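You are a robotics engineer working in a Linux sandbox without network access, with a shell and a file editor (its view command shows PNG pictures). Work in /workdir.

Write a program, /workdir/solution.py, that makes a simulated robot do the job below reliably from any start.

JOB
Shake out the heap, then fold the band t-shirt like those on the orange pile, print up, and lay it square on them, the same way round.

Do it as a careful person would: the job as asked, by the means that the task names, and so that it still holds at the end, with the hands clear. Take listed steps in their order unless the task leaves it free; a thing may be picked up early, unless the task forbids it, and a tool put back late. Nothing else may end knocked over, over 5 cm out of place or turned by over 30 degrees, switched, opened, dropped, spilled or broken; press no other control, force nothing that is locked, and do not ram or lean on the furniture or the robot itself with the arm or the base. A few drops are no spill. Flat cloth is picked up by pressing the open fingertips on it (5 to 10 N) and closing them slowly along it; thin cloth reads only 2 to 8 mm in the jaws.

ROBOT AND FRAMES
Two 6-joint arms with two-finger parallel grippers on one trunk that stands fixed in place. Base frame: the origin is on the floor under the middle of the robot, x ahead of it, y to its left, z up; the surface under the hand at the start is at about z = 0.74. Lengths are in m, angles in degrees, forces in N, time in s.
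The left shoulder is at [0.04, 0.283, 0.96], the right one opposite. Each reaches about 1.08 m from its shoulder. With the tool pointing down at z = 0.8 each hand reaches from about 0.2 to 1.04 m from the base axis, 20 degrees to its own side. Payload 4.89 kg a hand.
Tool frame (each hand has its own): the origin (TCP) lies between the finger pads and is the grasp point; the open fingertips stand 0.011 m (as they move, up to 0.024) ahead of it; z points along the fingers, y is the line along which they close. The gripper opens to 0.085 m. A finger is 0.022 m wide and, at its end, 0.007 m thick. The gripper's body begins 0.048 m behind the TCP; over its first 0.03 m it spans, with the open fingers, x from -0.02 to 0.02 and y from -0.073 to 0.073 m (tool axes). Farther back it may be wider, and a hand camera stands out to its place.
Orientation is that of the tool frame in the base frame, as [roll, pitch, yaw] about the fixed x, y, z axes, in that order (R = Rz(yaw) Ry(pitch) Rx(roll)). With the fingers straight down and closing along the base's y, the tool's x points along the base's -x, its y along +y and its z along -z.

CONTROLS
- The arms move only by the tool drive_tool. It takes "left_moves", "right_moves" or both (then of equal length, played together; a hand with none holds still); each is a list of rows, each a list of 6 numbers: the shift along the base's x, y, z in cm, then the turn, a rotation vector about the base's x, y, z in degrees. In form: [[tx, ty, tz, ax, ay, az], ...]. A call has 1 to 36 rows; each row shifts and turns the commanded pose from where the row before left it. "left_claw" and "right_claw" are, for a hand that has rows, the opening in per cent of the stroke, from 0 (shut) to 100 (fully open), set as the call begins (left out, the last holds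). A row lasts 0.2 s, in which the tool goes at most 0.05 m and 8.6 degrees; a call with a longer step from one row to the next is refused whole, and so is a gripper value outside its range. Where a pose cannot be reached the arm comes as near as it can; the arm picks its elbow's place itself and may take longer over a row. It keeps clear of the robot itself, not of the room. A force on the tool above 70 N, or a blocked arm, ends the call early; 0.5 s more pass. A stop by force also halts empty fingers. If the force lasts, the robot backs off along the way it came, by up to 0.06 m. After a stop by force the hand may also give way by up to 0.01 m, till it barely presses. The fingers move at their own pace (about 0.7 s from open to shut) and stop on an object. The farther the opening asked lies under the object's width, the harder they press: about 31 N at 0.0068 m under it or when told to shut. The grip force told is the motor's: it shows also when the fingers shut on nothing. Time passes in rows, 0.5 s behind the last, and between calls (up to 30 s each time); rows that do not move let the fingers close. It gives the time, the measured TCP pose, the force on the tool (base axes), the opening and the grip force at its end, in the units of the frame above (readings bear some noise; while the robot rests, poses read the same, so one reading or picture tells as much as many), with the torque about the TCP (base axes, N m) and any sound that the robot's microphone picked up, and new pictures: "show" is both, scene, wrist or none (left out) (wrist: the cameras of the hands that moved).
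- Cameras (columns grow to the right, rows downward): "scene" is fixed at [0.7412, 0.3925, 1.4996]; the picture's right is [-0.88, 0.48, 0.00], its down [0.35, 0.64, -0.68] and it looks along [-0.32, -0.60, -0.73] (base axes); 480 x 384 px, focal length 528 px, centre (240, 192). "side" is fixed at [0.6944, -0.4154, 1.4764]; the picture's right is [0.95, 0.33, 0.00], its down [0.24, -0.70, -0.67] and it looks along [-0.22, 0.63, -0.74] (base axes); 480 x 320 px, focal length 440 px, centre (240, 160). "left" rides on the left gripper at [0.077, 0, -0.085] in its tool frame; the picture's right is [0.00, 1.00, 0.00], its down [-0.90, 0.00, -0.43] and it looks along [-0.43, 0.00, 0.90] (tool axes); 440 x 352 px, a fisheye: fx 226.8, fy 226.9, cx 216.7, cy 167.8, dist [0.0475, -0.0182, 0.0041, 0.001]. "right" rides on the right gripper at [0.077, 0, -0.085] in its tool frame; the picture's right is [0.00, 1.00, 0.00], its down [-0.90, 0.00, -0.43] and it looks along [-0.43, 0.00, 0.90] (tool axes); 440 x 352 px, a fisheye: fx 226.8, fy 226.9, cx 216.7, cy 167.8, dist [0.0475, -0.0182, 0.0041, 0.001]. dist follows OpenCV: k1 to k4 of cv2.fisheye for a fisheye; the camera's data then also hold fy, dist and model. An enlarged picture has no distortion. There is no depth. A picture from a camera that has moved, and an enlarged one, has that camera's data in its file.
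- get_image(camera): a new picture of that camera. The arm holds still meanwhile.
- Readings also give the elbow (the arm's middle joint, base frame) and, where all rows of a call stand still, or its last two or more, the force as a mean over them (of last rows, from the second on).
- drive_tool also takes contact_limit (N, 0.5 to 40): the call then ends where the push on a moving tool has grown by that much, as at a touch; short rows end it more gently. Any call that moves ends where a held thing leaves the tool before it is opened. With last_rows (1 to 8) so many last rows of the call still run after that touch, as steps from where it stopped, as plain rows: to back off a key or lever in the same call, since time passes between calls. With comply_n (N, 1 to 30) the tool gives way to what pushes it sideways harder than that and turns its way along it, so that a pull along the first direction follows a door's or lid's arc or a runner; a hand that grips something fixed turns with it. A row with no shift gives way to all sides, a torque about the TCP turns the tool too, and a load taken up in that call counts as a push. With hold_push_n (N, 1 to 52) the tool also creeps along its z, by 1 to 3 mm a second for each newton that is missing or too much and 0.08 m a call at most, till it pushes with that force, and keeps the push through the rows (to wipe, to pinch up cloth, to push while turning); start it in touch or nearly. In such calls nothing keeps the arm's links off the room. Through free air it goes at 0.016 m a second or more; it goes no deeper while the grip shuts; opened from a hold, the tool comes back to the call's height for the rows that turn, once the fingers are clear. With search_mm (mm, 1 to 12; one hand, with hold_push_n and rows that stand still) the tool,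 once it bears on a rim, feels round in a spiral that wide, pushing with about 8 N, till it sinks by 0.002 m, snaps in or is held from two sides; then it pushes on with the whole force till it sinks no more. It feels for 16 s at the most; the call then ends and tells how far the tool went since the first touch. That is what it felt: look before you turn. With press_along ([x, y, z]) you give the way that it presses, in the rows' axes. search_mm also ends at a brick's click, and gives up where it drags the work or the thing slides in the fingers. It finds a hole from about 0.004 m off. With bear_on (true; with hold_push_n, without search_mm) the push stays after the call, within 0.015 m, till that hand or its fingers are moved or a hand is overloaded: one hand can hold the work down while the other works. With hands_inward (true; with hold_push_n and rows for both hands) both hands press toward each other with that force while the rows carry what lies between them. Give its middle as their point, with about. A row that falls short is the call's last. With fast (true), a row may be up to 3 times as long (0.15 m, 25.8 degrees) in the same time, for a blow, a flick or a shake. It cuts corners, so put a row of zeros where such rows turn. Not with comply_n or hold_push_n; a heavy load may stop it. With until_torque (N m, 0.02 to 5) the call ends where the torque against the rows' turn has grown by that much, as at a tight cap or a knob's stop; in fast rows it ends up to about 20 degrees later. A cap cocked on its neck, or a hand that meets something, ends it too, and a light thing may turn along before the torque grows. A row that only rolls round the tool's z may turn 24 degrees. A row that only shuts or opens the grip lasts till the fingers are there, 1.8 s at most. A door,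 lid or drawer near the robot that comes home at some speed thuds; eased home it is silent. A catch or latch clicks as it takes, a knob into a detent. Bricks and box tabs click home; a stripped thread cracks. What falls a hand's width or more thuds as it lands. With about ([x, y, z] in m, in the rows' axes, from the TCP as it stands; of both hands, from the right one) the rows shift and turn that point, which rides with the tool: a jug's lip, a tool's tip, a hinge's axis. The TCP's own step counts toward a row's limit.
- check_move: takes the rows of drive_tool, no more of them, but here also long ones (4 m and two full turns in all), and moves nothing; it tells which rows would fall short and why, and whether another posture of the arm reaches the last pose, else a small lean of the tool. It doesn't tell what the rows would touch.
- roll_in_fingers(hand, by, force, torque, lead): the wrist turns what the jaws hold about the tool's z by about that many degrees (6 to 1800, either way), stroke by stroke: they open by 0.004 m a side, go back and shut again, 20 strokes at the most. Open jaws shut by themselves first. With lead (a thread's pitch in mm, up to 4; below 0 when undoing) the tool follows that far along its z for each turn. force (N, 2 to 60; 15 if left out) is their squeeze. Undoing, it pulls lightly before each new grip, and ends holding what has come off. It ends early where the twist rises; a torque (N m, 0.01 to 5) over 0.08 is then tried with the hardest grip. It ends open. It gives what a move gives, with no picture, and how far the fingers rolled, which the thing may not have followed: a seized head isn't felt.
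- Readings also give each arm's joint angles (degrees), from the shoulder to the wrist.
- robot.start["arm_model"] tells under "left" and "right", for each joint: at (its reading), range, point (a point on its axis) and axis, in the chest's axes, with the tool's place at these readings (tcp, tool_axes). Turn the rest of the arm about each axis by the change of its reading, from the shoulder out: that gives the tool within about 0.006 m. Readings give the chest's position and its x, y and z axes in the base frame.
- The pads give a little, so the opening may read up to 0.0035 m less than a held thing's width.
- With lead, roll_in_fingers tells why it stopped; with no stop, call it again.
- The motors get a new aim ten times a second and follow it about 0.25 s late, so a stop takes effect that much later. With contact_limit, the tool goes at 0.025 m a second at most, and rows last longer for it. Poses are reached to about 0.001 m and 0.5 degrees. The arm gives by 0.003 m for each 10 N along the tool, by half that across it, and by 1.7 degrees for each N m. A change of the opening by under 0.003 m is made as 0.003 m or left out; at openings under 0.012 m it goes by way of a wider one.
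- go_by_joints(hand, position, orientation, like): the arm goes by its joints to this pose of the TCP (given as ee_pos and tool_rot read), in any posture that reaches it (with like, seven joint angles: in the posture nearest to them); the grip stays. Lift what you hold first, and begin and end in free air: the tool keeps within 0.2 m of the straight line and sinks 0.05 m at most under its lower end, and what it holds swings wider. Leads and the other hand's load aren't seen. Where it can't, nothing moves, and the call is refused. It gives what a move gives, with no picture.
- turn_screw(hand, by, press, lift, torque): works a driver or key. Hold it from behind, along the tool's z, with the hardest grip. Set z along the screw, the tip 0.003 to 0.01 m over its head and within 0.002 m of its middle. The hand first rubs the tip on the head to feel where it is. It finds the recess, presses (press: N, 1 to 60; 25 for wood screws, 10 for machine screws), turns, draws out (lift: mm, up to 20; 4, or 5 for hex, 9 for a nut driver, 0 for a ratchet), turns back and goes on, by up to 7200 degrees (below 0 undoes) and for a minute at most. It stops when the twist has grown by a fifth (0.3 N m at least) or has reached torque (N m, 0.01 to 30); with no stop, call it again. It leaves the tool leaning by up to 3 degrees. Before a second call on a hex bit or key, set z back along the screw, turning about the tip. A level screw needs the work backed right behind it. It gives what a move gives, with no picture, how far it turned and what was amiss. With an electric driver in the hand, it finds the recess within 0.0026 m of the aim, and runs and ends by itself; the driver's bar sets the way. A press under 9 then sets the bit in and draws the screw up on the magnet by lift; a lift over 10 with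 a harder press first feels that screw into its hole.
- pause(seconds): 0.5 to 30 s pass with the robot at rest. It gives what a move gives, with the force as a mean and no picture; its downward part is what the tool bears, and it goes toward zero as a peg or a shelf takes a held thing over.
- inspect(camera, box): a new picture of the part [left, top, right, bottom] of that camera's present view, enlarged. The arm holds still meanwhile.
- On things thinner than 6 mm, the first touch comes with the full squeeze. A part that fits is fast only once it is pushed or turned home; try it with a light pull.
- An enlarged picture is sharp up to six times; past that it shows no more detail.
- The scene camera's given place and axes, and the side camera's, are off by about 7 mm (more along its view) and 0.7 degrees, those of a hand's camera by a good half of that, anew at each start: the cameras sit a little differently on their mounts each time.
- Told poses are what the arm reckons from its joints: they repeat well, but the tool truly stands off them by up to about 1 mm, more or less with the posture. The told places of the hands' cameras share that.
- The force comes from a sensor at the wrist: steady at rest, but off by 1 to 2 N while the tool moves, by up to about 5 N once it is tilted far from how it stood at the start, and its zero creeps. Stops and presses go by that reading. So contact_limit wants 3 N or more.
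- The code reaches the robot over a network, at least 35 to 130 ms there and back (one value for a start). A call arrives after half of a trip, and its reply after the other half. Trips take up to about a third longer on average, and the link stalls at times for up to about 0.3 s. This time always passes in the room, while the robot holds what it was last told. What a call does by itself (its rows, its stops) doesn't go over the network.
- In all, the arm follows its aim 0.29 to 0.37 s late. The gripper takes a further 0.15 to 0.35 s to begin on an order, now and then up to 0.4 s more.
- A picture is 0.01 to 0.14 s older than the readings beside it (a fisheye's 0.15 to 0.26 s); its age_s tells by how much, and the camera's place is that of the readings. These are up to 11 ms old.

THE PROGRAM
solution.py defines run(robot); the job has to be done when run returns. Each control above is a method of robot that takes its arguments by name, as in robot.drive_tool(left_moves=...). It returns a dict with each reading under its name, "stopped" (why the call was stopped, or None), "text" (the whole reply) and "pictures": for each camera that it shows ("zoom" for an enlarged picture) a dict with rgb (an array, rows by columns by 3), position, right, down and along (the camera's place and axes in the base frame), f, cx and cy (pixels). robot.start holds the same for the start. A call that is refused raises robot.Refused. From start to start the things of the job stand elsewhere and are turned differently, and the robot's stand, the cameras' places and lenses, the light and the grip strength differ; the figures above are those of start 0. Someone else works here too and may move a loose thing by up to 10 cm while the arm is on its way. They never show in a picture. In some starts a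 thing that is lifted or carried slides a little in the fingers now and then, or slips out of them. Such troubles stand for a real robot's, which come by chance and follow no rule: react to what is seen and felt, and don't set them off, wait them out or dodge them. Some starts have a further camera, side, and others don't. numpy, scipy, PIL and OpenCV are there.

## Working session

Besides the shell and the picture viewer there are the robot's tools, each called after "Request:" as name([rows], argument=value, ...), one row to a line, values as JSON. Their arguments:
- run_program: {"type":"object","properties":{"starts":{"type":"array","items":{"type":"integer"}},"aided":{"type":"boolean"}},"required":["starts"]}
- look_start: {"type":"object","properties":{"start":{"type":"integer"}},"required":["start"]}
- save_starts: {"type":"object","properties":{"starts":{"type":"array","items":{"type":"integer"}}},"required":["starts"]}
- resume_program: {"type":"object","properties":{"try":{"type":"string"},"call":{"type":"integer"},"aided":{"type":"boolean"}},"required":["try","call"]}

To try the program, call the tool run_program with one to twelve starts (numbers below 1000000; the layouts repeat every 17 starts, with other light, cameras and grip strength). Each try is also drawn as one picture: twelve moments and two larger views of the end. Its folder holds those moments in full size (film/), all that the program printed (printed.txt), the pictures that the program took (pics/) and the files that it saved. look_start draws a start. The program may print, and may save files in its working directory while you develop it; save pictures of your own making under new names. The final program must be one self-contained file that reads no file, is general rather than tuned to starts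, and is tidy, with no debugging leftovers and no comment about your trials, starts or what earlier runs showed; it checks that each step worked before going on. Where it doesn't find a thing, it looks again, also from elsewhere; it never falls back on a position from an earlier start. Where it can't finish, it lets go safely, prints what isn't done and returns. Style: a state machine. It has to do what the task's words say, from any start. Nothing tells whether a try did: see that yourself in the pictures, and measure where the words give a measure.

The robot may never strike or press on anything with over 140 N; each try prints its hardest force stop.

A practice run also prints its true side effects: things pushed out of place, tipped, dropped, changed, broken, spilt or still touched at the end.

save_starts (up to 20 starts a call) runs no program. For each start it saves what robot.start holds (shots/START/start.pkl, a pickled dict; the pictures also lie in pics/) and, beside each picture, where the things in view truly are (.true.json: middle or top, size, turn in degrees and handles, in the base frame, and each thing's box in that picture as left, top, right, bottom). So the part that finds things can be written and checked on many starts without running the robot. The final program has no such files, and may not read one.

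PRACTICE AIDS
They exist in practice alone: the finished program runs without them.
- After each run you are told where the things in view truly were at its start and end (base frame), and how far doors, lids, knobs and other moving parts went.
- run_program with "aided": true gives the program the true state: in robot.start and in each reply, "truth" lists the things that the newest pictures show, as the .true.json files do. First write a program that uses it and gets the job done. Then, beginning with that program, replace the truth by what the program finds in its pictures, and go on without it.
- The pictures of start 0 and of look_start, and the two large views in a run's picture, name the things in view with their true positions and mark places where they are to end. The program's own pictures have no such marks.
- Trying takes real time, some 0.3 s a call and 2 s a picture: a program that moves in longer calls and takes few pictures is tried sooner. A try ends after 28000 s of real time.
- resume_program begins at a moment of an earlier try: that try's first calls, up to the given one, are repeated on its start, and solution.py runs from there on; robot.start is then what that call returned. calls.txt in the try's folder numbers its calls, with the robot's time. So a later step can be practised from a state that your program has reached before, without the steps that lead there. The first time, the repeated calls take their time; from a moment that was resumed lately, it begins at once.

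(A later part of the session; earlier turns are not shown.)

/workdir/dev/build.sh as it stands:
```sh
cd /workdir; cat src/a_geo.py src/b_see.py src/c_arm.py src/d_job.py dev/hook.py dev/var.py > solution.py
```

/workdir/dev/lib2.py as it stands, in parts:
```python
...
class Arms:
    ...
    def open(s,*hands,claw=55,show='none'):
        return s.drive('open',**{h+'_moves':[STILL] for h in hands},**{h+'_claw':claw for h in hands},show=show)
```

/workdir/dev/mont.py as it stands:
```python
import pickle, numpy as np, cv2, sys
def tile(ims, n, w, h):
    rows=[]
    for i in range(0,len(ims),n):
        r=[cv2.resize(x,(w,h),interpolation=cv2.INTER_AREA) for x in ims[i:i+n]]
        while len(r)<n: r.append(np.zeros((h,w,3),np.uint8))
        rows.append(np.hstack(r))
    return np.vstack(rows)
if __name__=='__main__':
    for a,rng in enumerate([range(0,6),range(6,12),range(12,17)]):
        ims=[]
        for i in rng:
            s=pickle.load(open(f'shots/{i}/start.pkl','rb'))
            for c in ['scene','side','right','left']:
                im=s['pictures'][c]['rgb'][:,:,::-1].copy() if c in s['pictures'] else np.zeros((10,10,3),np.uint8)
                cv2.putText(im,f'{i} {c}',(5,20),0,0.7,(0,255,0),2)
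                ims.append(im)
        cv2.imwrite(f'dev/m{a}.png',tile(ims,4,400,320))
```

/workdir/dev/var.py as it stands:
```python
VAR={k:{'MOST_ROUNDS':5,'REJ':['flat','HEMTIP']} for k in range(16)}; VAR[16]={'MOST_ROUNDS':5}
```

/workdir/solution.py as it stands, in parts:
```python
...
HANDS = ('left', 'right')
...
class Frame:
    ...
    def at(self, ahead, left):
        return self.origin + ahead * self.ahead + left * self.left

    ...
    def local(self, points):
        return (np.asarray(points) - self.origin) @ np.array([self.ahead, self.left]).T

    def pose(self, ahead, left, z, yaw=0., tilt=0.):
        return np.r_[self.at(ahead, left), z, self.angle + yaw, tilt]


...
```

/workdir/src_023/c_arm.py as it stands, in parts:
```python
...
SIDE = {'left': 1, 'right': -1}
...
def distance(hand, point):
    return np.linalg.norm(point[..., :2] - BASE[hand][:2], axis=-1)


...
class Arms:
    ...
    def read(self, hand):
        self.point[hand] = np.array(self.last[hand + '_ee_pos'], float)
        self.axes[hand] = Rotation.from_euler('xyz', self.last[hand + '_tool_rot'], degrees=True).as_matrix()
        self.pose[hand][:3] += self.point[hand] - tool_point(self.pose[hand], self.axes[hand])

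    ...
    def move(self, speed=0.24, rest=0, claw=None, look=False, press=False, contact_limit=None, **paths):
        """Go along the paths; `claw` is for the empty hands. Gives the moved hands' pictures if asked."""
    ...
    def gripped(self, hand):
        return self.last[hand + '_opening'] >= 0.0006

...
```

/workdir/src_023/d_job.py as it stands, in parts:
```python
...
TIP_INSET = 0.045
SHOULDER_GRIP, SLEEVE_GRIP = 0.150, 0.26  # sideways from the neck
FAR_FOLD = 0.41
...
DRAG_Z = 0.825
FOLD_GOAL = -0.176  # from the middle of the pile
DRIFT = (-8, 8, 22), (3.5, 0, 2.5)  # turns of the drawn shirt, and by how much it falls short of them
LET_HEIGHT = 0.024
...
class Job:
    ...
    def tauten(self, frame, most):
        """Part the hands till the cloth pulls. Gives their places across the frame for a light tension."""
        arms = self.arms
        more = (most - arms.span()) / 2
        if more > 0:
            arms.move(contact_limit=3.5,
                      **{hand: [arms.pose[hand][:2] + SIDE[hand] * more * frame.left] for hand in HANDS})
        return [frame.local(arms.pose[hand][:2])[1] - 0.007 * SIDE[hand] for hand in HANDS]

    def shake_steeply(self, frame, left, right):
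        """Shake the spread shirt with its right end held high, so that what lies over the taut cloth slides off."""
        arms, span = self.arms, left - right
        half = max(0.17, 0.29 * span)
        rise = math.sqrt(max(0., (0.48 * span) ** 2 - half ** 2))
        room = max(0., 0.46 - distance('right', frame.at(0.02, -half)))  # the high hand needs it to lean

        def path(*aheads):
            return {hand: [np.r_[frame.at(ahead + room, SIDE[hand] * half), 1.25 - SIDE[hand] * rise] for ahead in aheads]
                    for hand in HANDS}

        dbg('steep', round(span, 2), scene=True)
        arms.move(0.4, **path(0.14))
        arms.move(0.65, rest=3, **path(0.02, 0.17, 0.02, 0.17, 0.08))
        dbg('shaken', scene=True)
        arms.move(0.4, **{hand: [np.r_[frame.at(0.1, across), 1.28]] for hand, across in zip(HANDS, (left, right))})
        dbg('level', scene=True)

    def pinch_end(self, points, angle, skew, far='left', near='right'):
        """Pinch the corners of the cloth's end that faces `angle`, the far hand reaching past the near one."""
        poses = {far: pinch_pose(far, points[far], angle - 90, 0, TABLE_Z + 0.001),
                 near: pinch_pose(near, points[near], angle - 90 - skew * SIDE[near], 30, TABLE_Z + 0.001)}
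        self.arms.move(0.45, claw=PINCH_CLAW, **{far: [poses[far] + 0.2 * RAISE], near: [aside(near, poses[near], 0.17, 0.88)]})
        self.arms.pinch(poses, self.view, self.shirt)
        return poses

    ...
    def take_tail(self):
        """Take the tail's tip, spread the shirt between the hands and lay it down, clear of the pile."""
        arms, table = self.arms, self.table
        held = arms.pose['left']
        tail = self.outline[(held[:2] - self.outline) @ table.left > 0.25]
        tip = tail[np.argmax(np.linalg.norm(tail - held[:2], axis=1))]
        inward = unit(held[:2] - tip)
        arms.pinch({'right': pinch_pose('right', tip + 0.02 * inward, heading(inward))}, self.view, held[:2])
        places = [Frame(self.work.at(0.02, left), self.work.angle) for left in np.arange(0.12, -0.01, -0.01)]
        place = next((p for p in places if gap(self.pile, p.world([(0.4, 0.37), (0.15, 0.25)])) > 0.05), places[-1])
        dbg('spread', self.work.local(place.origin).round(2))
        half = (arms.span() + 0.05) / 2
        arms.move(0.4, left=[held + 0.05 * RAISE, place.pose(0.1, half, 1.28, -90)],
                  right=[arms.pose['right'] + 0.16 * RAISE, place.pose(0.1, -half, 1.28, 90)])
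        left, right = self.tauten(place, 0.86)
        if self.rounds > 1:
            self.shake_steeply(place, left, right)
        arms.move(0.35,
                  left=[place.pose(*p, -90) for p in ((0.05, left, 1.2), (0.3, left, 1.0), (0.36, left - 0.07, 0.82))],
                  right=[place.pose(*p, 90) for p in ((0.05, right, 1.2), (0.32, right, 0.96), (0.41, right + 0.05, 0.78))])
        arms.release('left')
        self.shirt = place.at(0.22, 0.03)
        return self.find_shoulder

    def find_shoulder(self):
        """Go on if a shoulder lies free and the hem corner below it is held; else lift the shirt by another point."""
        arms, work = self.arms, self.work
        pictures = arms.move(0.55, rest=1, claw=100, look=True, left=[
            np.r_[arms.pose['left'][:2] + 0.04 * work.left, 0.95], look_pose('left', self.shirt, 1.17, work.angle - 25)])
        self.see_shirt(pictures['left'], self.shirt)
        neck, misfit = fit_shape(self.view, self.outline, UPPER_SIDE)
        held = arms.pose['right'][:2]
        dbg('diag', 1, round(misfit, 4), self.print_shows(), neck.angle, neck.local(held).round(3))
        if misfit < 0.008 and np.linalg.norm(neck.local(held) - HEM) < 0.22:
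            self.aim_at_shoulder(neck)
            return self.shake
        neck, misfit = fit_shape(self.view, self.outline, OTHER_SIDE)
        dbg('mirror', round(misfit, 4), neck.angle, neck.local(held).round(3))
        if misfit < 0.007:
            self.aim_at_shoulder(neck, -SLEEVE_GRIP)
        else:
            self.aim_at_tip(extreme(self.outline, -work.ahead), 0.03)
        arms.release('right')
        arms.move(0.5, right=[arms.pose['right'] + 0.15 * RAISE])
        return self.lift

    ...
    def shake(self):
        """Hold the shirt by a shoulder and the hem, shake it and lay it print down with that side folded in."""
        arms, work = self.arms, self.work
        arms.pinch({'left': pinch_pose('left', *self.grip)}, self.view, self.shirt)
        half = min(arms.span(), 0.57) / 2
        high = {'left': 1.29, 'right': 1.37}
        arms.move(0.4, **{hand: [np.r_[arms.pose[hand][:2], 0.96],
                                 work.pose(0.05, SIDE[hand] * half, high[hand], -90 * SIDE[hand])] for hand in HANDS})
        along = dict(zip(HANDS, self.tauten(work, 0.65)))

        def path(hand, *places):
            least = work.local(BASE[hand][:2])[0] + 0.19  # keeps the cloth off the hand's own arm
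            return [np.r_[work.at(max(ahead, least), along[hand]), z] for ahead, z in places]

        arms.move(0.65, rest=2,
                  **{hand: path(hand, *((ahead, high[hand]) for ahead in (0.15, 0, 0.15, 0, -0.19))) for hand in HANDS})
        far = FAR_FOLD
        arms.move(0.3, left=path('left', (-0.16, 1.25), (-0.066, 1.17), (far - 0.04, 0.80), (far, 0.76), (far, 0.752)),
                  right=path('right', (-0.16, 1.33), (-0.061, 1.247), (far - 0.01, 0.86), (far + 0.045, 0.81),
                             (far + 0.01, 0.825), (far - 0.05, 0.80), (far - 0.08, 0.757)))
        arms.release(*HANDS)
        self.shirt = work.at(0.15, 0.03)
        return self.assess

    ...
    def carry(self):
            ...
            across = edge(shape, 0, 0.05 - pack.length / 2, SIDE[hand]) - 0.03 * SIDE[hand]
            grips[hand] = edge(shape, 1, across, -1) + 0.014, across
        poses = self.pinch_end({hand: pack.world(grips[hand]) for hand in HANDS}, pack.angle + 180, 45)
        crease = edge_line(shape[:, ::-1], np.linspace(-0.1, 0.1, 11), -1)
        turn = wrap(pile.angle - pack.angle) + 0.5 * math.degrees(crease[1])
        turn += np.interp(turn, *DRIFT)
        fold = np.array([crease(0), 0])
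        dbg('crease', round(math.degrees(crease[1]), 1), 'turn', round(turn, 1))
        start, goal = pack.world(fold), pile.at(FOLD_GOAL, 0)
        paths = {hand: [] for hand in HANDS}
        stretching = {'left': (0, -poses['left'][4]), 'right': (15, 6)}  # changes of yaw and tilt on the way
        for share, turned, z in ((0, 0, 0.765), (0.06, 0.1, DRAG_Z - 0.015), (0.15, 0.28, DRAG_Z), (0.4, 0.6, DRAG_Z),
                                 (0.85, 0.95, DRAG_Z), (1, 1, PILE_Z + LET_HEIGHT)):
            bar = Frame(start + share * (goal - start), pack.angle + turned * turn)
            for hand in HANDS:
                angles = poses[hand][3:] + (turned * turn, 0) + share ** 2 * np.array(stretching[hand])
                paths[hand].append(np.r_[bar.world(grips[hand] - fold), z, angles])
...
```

View /tmp/ps.png

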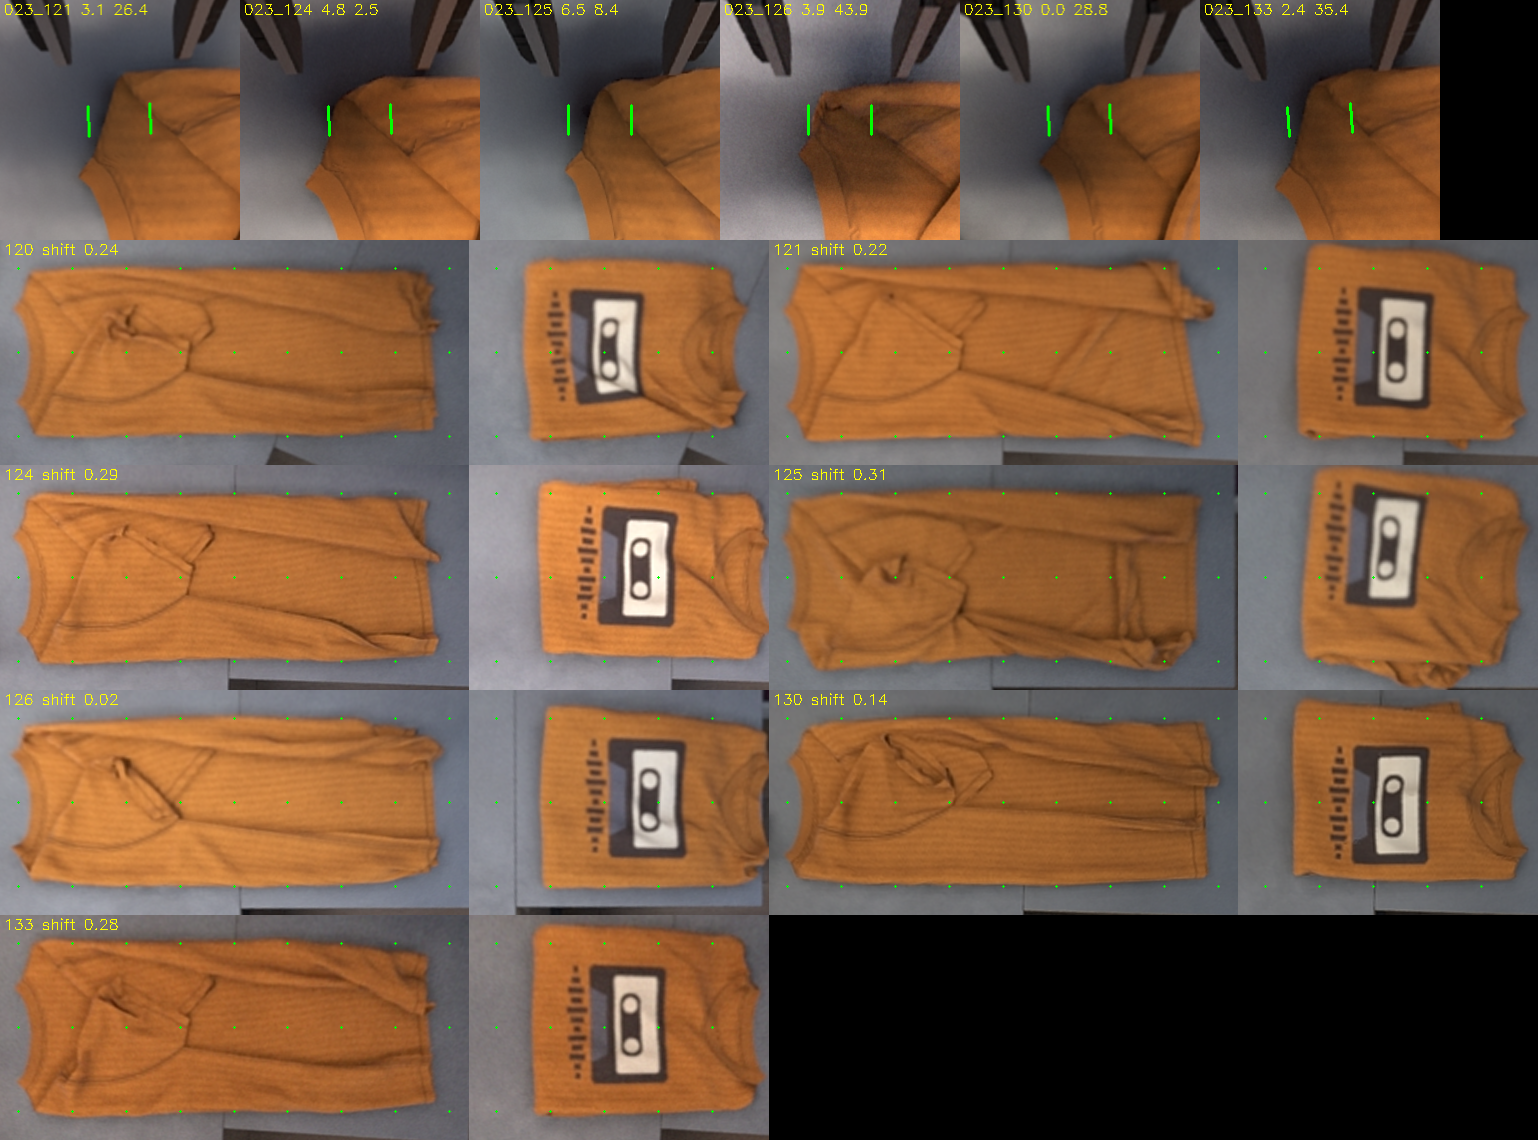

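View /tmp/f.png

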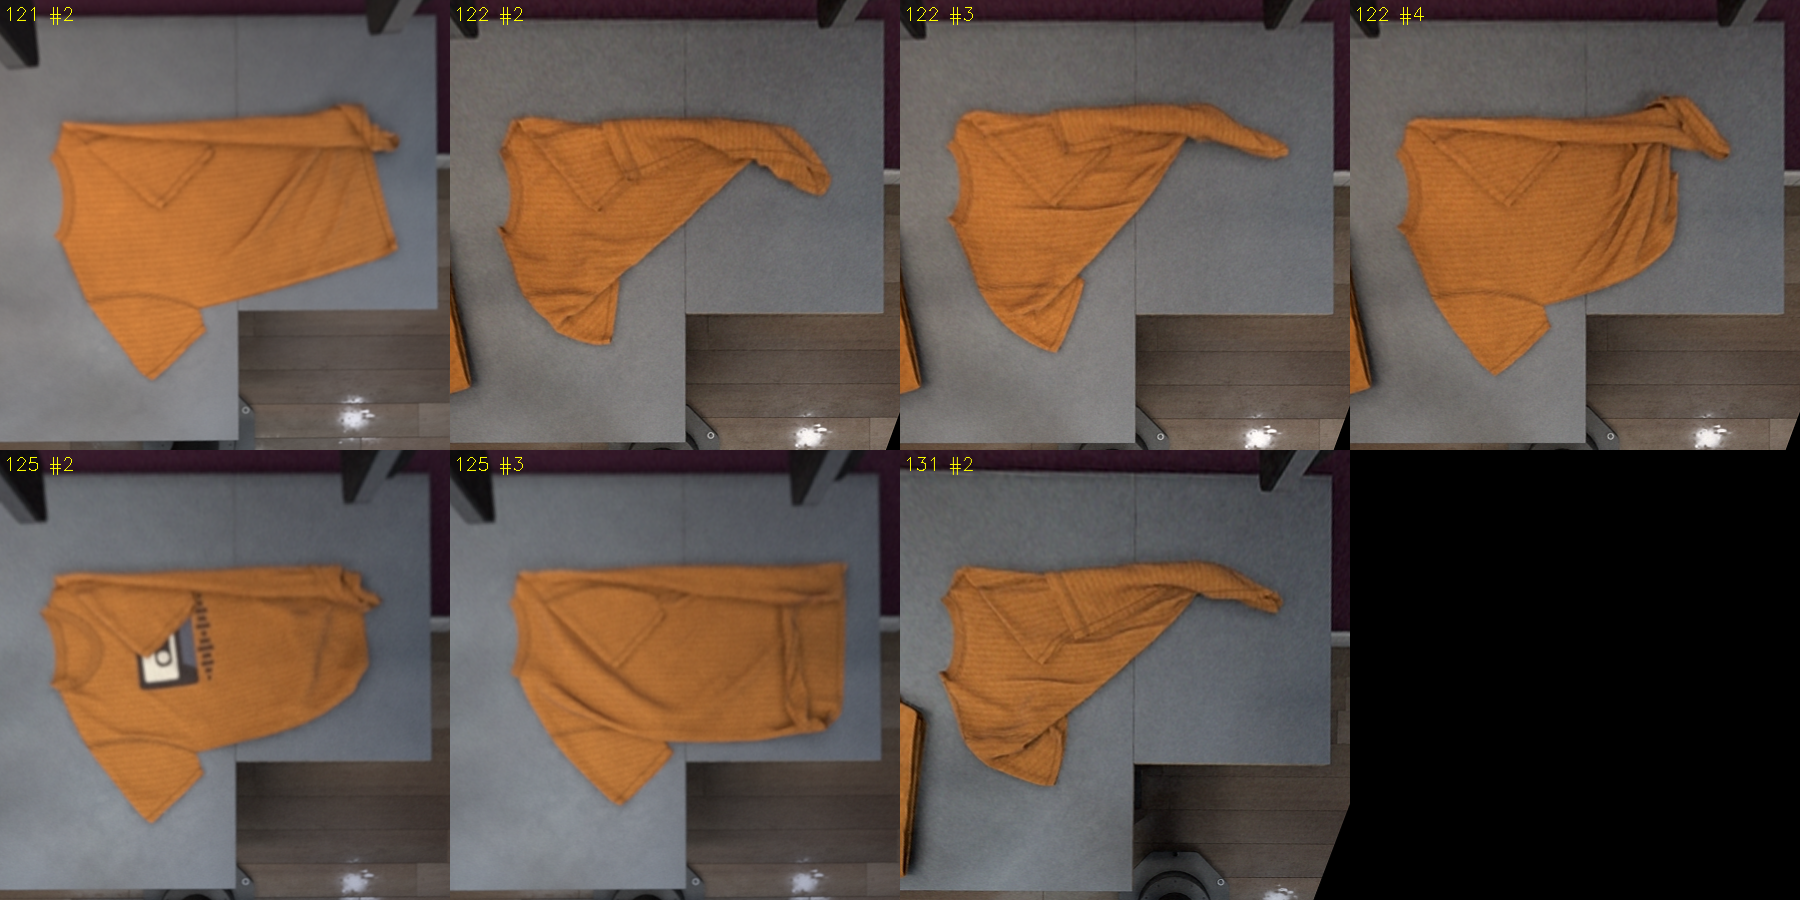

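```bash
cd /workdir; grep -n -E "op 0.000[1-5] " runs/0{18,19,20,21,23}_start*/log.txt | sed -E 's/F\[[^]]*\]//g' | cut -c1-230; echo; for r in 019 020 021 023; do python dev/f2.py $r $(ls -d runs/${r}_start* | sed 's/.*start//') 2>/dev/null | grep -E "after|before" | paste - - | sed -E 's/ +/ /g' | awk -v r=$r '{print r,$0}' | sed -E 's/before.*turn (-?[0-9]+) top [0-9.]+\s+after/t0=\1/' | cut -c1-150; done
```

```text
runs/021_start108/log.txt:91:[43] fold_length n25 clk 108.3 (+6.5) real 141 | l [0.8144, -0.2261, 0.7911]  op 0.0004 ff 34.0 | r [0.596, -0.2382, 0.7879]  op 0.0031 ff 33.7 
runs/021_start108/log.txt:93:[44] recover/free_hands/take_stock/claws n1 clk 109.2 (+0.9) real 15 | l [0.8144, -0.2262, 0.791]  op 0.0004 ff 34.2 | r [0.5961, -0.2382, 0.7879]  op 0.0031 ff 33.8 
runs/023_start120/log.txt:105:[49] fold_length n25 clk 126.9 (+6.7) real 188 | l [0.4131, -0.4343, 0.7891]  op 0.004 ff 13.7 | r [0.6171, -0.5449, 0.7865]  op 0.0004 ff 41.2 
runs/023_start120/log.txt:107:[50] recover/free_hands/take_stock/claws n1 clk 128.7 (+1.8) real 39 | l [0.4131, -0.4344, 0.7892]  op 0.004 ff 14.4 | r [0.617, -0.5459, 0.7864]  op 0.0004 ff 41.0 

019  t0=-1 crease L(-167, 138) R(-168,-114) open L( 136, 140) R( 143,-124) neck( 150, -1) hem( 126, 42)( 103,-124) turn -1 top 0.82
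019  t0=-8 crease L(-177, 135) R(-173,-133) open L( 156, 136) R( 151,-137) neck( 176, -14) hem( 98, 31)( 99, -52) turn -0 top 0.818
019  t0=-12 crease L(-152, 133) R(-183,-129) open L( 157, 86) R( 124,-188) neck( 150, -57) hem( 121, -19)( 123, -81) turn -10 top 0.817
019  t0=-5 crease L(-181, 139) R(-172,-135) open L( 144, 147) R( 153,-139) neck( 166, 1) hem( 105, 11)( 98, -71) turn 0 top 0.815
019  t0=5 crease L(-183, 131) R(-166,-134) open L( 132, 132) R( 160,-126) neck( 158, 2) hem( 101, 40)( 86, -95) turn 1 top 0.82
019  t0=5 crease L(-182, 133) R(-178,-118) open L( 141, 141) R( 148,-120) neck( 150, 9) hem( 108, 5)( 106, -32) turn 0 top 0.817
019  t0=-20 crease L(-182, 120) R(-167,-148) open L( 133, 125) R( 130,-169) neck( 140, -17) hem( 117, 6)( 126, -62) turn -1 top 0.815
019  t0=-22 crease L(-168, 139) R(-162,-139) open L( 140, 125) R( 143,-153) neck( 151, -8) hem( 138, 28)( 114,-120) turn -3 top 0.824
020  t0=-23 crease L(-184, 109) R(-168,-129) open L( 137, 96) R( 139,-146) neck( 146, -20) hem( 120, 11)( 119, -37) turn -3 top 0.819
020  t0=-13 crease L(-174, 135) R(-170,-132) open L( 123, 143) R( 126,-167) neck( 142, -48) hem( 93, 59)( 95, 11) turn -3 top 0.816
020  t0=3 crease L(-168, 127) R(-175,-124) open L( 135, 135) R( 130,-129) neck( 142, 4) hem( 112, 24)( 88,-144) turn 0 top 0.824
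020  t0=-22 crease L(-180, 120) R(-163,-135) open L( 139, 134) R( 131,-160) neck( 149, -10) hem( 122, -4)( 131, -60) turn -1 top 0.818
020  t0=-5 crease L(-181, 132) R(-167,-137) open L( 137, 119) R( 153,-145) neck( 152, -15) hem( 99, 18)( 108, -76) turn -2 top 0.817
020  t0=4 crease L(-179, 125) R(-158,-117) open L( 130, 141) R( 153,-115) neck( 155, 5) hem( 118, 23)( 123, -30) turn 2 top 0.819
020  t0=-12 crease L(-167, 127) R(-169,-124) open L( 135, 126) R( 129,-153) neck( 146, -13) hem( 133, -7)( 135, -64) turn -3 top 0.817
020  t0=-19 crease L(-197, 121) R(-154,-141) open L( 121, 127) R( 128,-136) neck( 142, 4) hem( 110, 44)( 127, -65) turn 1 top 0.819
020  t0=-1 crease L(-156, 145) R(-178,-144) open L( 145, 131) R( 93,-171) neck( 153, 1) hem( 138, -4)( 74,-166) turn -4 top 0.813
020  t0=-18 crease L(-163, 121) R(-170,-129) open L( 149, 130) R( 142,-151) neck( 162, -13) hem( 136, 12)( 96,-102) turn -1 top 0.823
020  t0=-9 crease L(-164, 138) R(-169,-150) open L( 135, 116) R( 150,-153) neck( 159, -31) hem( 104, 29)( 125,-112) turn -2 top 0.816
021  t0=-11 crease L(-189, 121) R(-156,-135) open L( 116, 146) R( 146,-118) neck( 162, 17) hem( 138, 45)( 113, -50) turn 4 top 0.829
021  t0=-3 crease L(-188, 127) R(-174,-139) open L( 138, 122) R( 149,-133) neck( 152, -21) hem( 96, 6)( 100, -72) turn 0 top 0.82
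021  t0=-8 crease L(-189, 110) R(-198,-126) open L( 168, 97) R( 177,-128) neck( 170, -50) hem( 75, 19)( 73, -30) turn -1 top 0.823
021  t0=-8 crease L(-187, 119) R(-167,-131) open L( 130, 127) R( 146,-134) neck( 150, 5) hem( 121, 31)( 110, -25) turn 0 top 0.817
021  t0=2 crease L(-188, 129) R(-157,-121) open L( 133, 139) R( 169,-100) neck( 162, 1) hem( 106, 39)( 80, 10) turn 3 top 0.821
021  t0=4 crease L(-176, 144) R(-173,-135) open L( 156, 146) R( 168,-130) neck( 174, 9) hem( 93, 25)( 88, -60) turn 1 top 0.813
023  t0=-21 crease L(-190, 132) R(-184,-135) open L( 113, 128) R( 116,-151) neck( 126, -16) hem( 115, 9)( 110, -86) turn -2 top 0.827
023  t0=1 crease L(-176, 135) R(-162,-138) open L( 137, 142) R( 157,-147) neck( 165, -13) hem( 109, 32)( 106,-172) turn -0 top 0.823
023  t0=-6 crease L(-182, 131) R(-182,-125) open L( 155, 94) R( 134,-162) neck( 159, -39) hem( 82, 41)( 98, -80) turn -7 top 0.821
023  t0=-4 crease L(-178, 137) R(-185,-125) open L( 153, 108) R( 132,-151) neck( 155, -27) hem( 109, 71)( 91, -97) turn -5 top 0.818
023  t0=-12 crease L(-177, 135) R(-167,-132) open L( 141, 111) R( 171,-143) neck( 164, -23) hem( 106, 31)( 100, -25) turn -3 top 0.813
023  t0=5 crease L(-187, 137) R(-163,-144) open L( 138, 150) R( 168,-128) neck( 168, 4) hem( 76, 14)( 112, -62) turn 3 top 0.813
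```

```bash
cd /workdir; python - <<'EOF'
def sub(f,a,b):
    s=open(f).read(); assert s.count(a)==1,(f,a,s.count(a)); open(f,'w').write(s.replace(a,b))
B,C,D='src/b_see.py','src/c_arm.py','src/d_job.py'
s=open(D).read()
a=s[s.index("    def shake_steeply"):s.index("    def pinch_end(self,")]
sub(D,a,'''    def shake_steeply(self, frame, along, high):
        """Shake the spread shirt with one end held high, so that what is draped over the taut cloth slides off."""
        arms, span = self.arms, along['left'] - along['right']
        level = {hand: [np.r_[frame.at(0.1, along[hand]), arms.pose[hand][2]]] for hand in HANDS}
        half = max(0.15, 0.29 * span - 0.02)
        drop = 2 * math.sqrt(max(0., (0.475 * span) ** 2 - half ** 2))
        room = max(0., 0.46 - distance(high, frame.at(0.02, SIDE[high] * half)))  # for the high hand to lean

        def paths(*aheads):
            return {hand: [np.r_[frame.at(ahead + room, SIDE[hand] * half), 1.55 - drop * (hand != high)]
                           for ahead in aheads] for hand in HANDS}

        arms.move(0.4, **paths(0.14))
        arms.move(0.65, rest=3, **paths(0.02, 0.17, 0.02, 0.17, 0.08))
        arms.move(0.4, **level)

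''')
sub(D,"""        left, right = self.tauten(place, 0.86)
        if self.rounds > 1:
            self.shake_steeply(place, left, right)
""","""        along = self.tauten(place, 0.86)
        if self.rounds > 1:
            self.shake_steeply(place, along, 'right')
        left, right = along['left'], along['right']
""")
sub(D,"""        return [frame.local(arms.pose[hand][:2])[1] - 0.007 * SIDE[hand] for hand in HANDS]""",
"""        return {hand: frame.local(arms.pose[hand][:2])[1] - 0.007 * SIDE[hand] for hand in HANDS}""")
sub(D,"""        along = dict(zip(HANDS, self.tauten(work, 0.65)))
""","""        along = self.tauten(work, 0.65)
        if self.rounds > 1:
            self.shake_steeply(work, along, 'left')
""")
sub(D,"0.150, 0.26  #","0.150, 0.285  #")
sub(D,"if misfit < 0.007:","if misfit < 0.0085:")
sub(D,"(-8, 8, 22), (3.5, 0, 2.5)","(-8, 8, 22), (2.5, 1, 3.5)")
sub(D,"FOLD_GOAL = -0.176  #","FOLD_GOAL = -0.176, 0.004  #")
sub(D,"pile.at(FOLD_GOAL, 0)","pile.at(*FOLD_GOAL)")
sub(C,">= 0.0006",">= 0.0003")
EOF
echo "VAR={}" > dev/var.py; sh dev/build.sh; sed -i 's/if self.rounds > 1:/if self.rounds > 0:/' solution.py; sh dev/ms.sh 0 1 3 4 5 7 10 12 13 14 16 | grep -E "clock|take_tail|shake|Error|line"; grep -A9 "take_tail/shake_steeply" runs/023_start126/log.txt | grep -v "^      " | cut -c1-220 | head -12; ls runs/023_start122/pics | grep scene
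```

```text
0 clock 184.2 cpu 2.2
1 clock 170.8 cpu 2.0
3 clock 187.0 cpu 2.0
4 clock 186.6 cpu 2.2
5 clock 166.3 cpu 1.9
7 clock 186.0 cpu 2.3
10 clock 191.2 cpu 2.2
12 clock 185.2 cpu 2.1
13 clock 189.2 cpu 2.3
14 clock 169.2 cpu 1.8
16 clock 176.3 cpu 1.8
[43] take_tail/shake_steeply/dbg get_image
[44] take_tail/shake_steeply n5 clk 119.0 (+1.8) real 27 | l [0.5564, 0.4079, 0.9697] F[0.4, -1.7, 2.4] op 0.0023 ff 43.4 | r [0.5731, -0.063, 1.5904] F[0.3, 0.1, -4.3] op 0.0023 ff 43.5 
[45] take_tail/shake_steeply n11 clk 121.9 (+2.9) real 57 | l [0.4961, 0.404, 0.9689] F[-0.2, -1.5, 1.8] op 0.0023 ff 42.7 | r [0.5151, -0.067, 1.5903] F[0.1, -0.8, -4.2] op 0.0023 ff 43.4 
   * shaken
[46] take_tail/shake_steeply/dbg get_image
[47] take_tail/shake_steeply n5 clk 123.6 (+1.7) real 31 | l [0.5034, 0.5738, 1.3036] F[0.0, -2.2, -0.6] op 0.0023 ff 43.0 | r [0.5594, -0.2206, 1.3039] F[0.1, 1.8, 0.2] op 0.0023 ff 43.7 
   * level
[48] take_tail/shake_steeply/dbg get_image
[49] take_tail n11 clk 127.4 (+3.8) real 87 | l [0.7678, 0.5224, 0.8442] F[0.4, 0.3, 0.1] op 0.0023 ff 43.3 | r [0.8648, -0.1495, 0.8045] F[0.6, 0.3, 0.0] op 0.0023 ff 43.2 
[50] take_tail/release/claws n1 clk 128.8 (+1.4) real 22 | l [0.7678, 0.5224, 0.8443] F[0.3, 0.3, 0.3] op 0.0473 ff 0.0 
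[51] find_shoulder n7 clk 130.9 (+2.1) real 29 | l [0.637, 0.2181, 1.1948] F[0.9, 0.3, -0.7] op 0.0853 ff 0.1 
   * diag 1 0.0092 True -151.0 [-0.18   0.396]
000_scene.json
000_scene.png
056_scene.json
056_scene.png
059_scene.json
059_scene.png
061_scene.json
061_scene.png
084_scene.json
084_scene.png
087_scene.json
087_scene.png
089_scene.json
089_scene.png
121_scene.json
121_scene.png
124_scene.json
124_scene.png
126_scene.json
126_scene.png
156_scene.json
156_scene.png
159_scene.json
159_scene.png
161_scene.json
161_scene.png
```

```bash
cd /workdir; python - <<'EOF'
import sys,glob,cv2
sys.path.insert(0,'dev')
from mont import tile
ims=[]
for k in (122,131,126):
    fs=sorted(glob.glob(f'runs/023_start{k}/pics/*_scene.png'))[4:7]
    ims+=[cv2.imread(f) for f in fs]
cv2.imwrite('/tmp/a.png',tile(ims,3,480,384))
EOF
```

```text
(no output)
```

View /tmp/a.png

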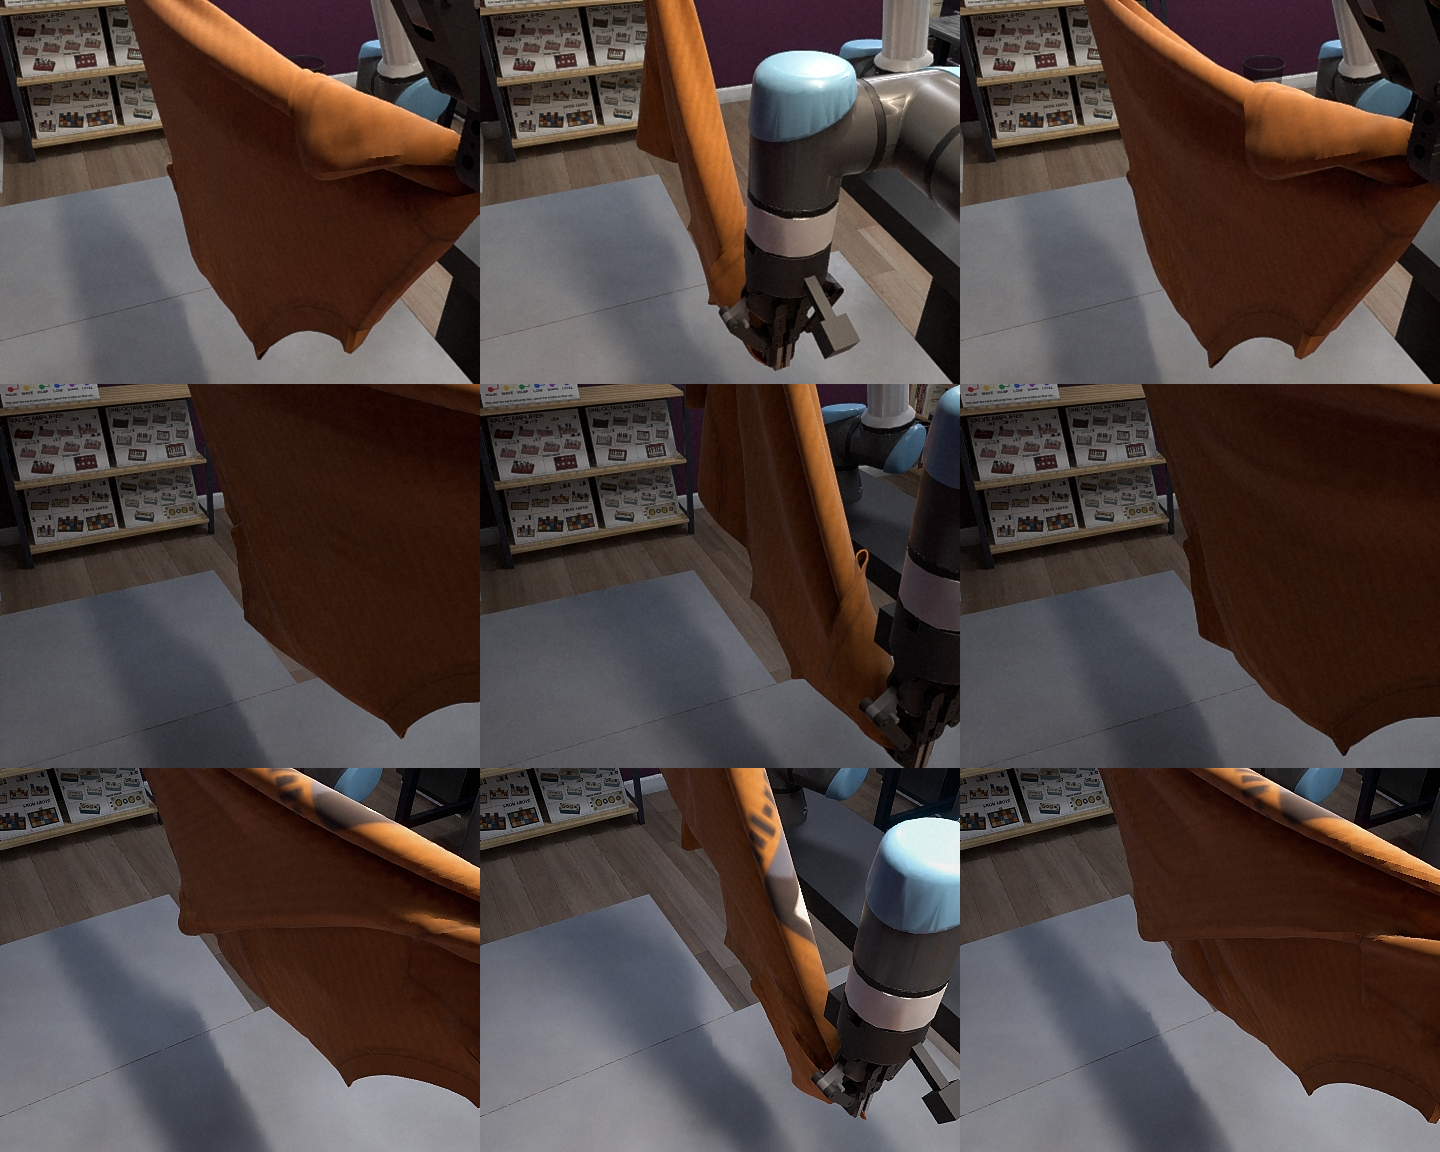

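```bash
cd /workdir; python - <<'EOF'
import sys,glob,cv2
sys.path.insert(0,'dev')
from mont import tile
ims=[]
for k in (121,122,125,128,130,131,135,136):
    fs=sorted(glob.glob(f'runs/023_start{k}/pics/*_scene.png'))[1:]
    for i in range(0,len(fs)-2,3):
        for f in (fs[i],fs[i+2]):
            im=cv2.imread(f); cv2.putText(im,f'{k}#{i//3+2}',(5,370),0,1.2,(0,255,255),2); ims.append(im)
cv2.imwrite('/tmp/a.png',tile(ims,8,200,160))
EOF
```

```text
(no output)
```

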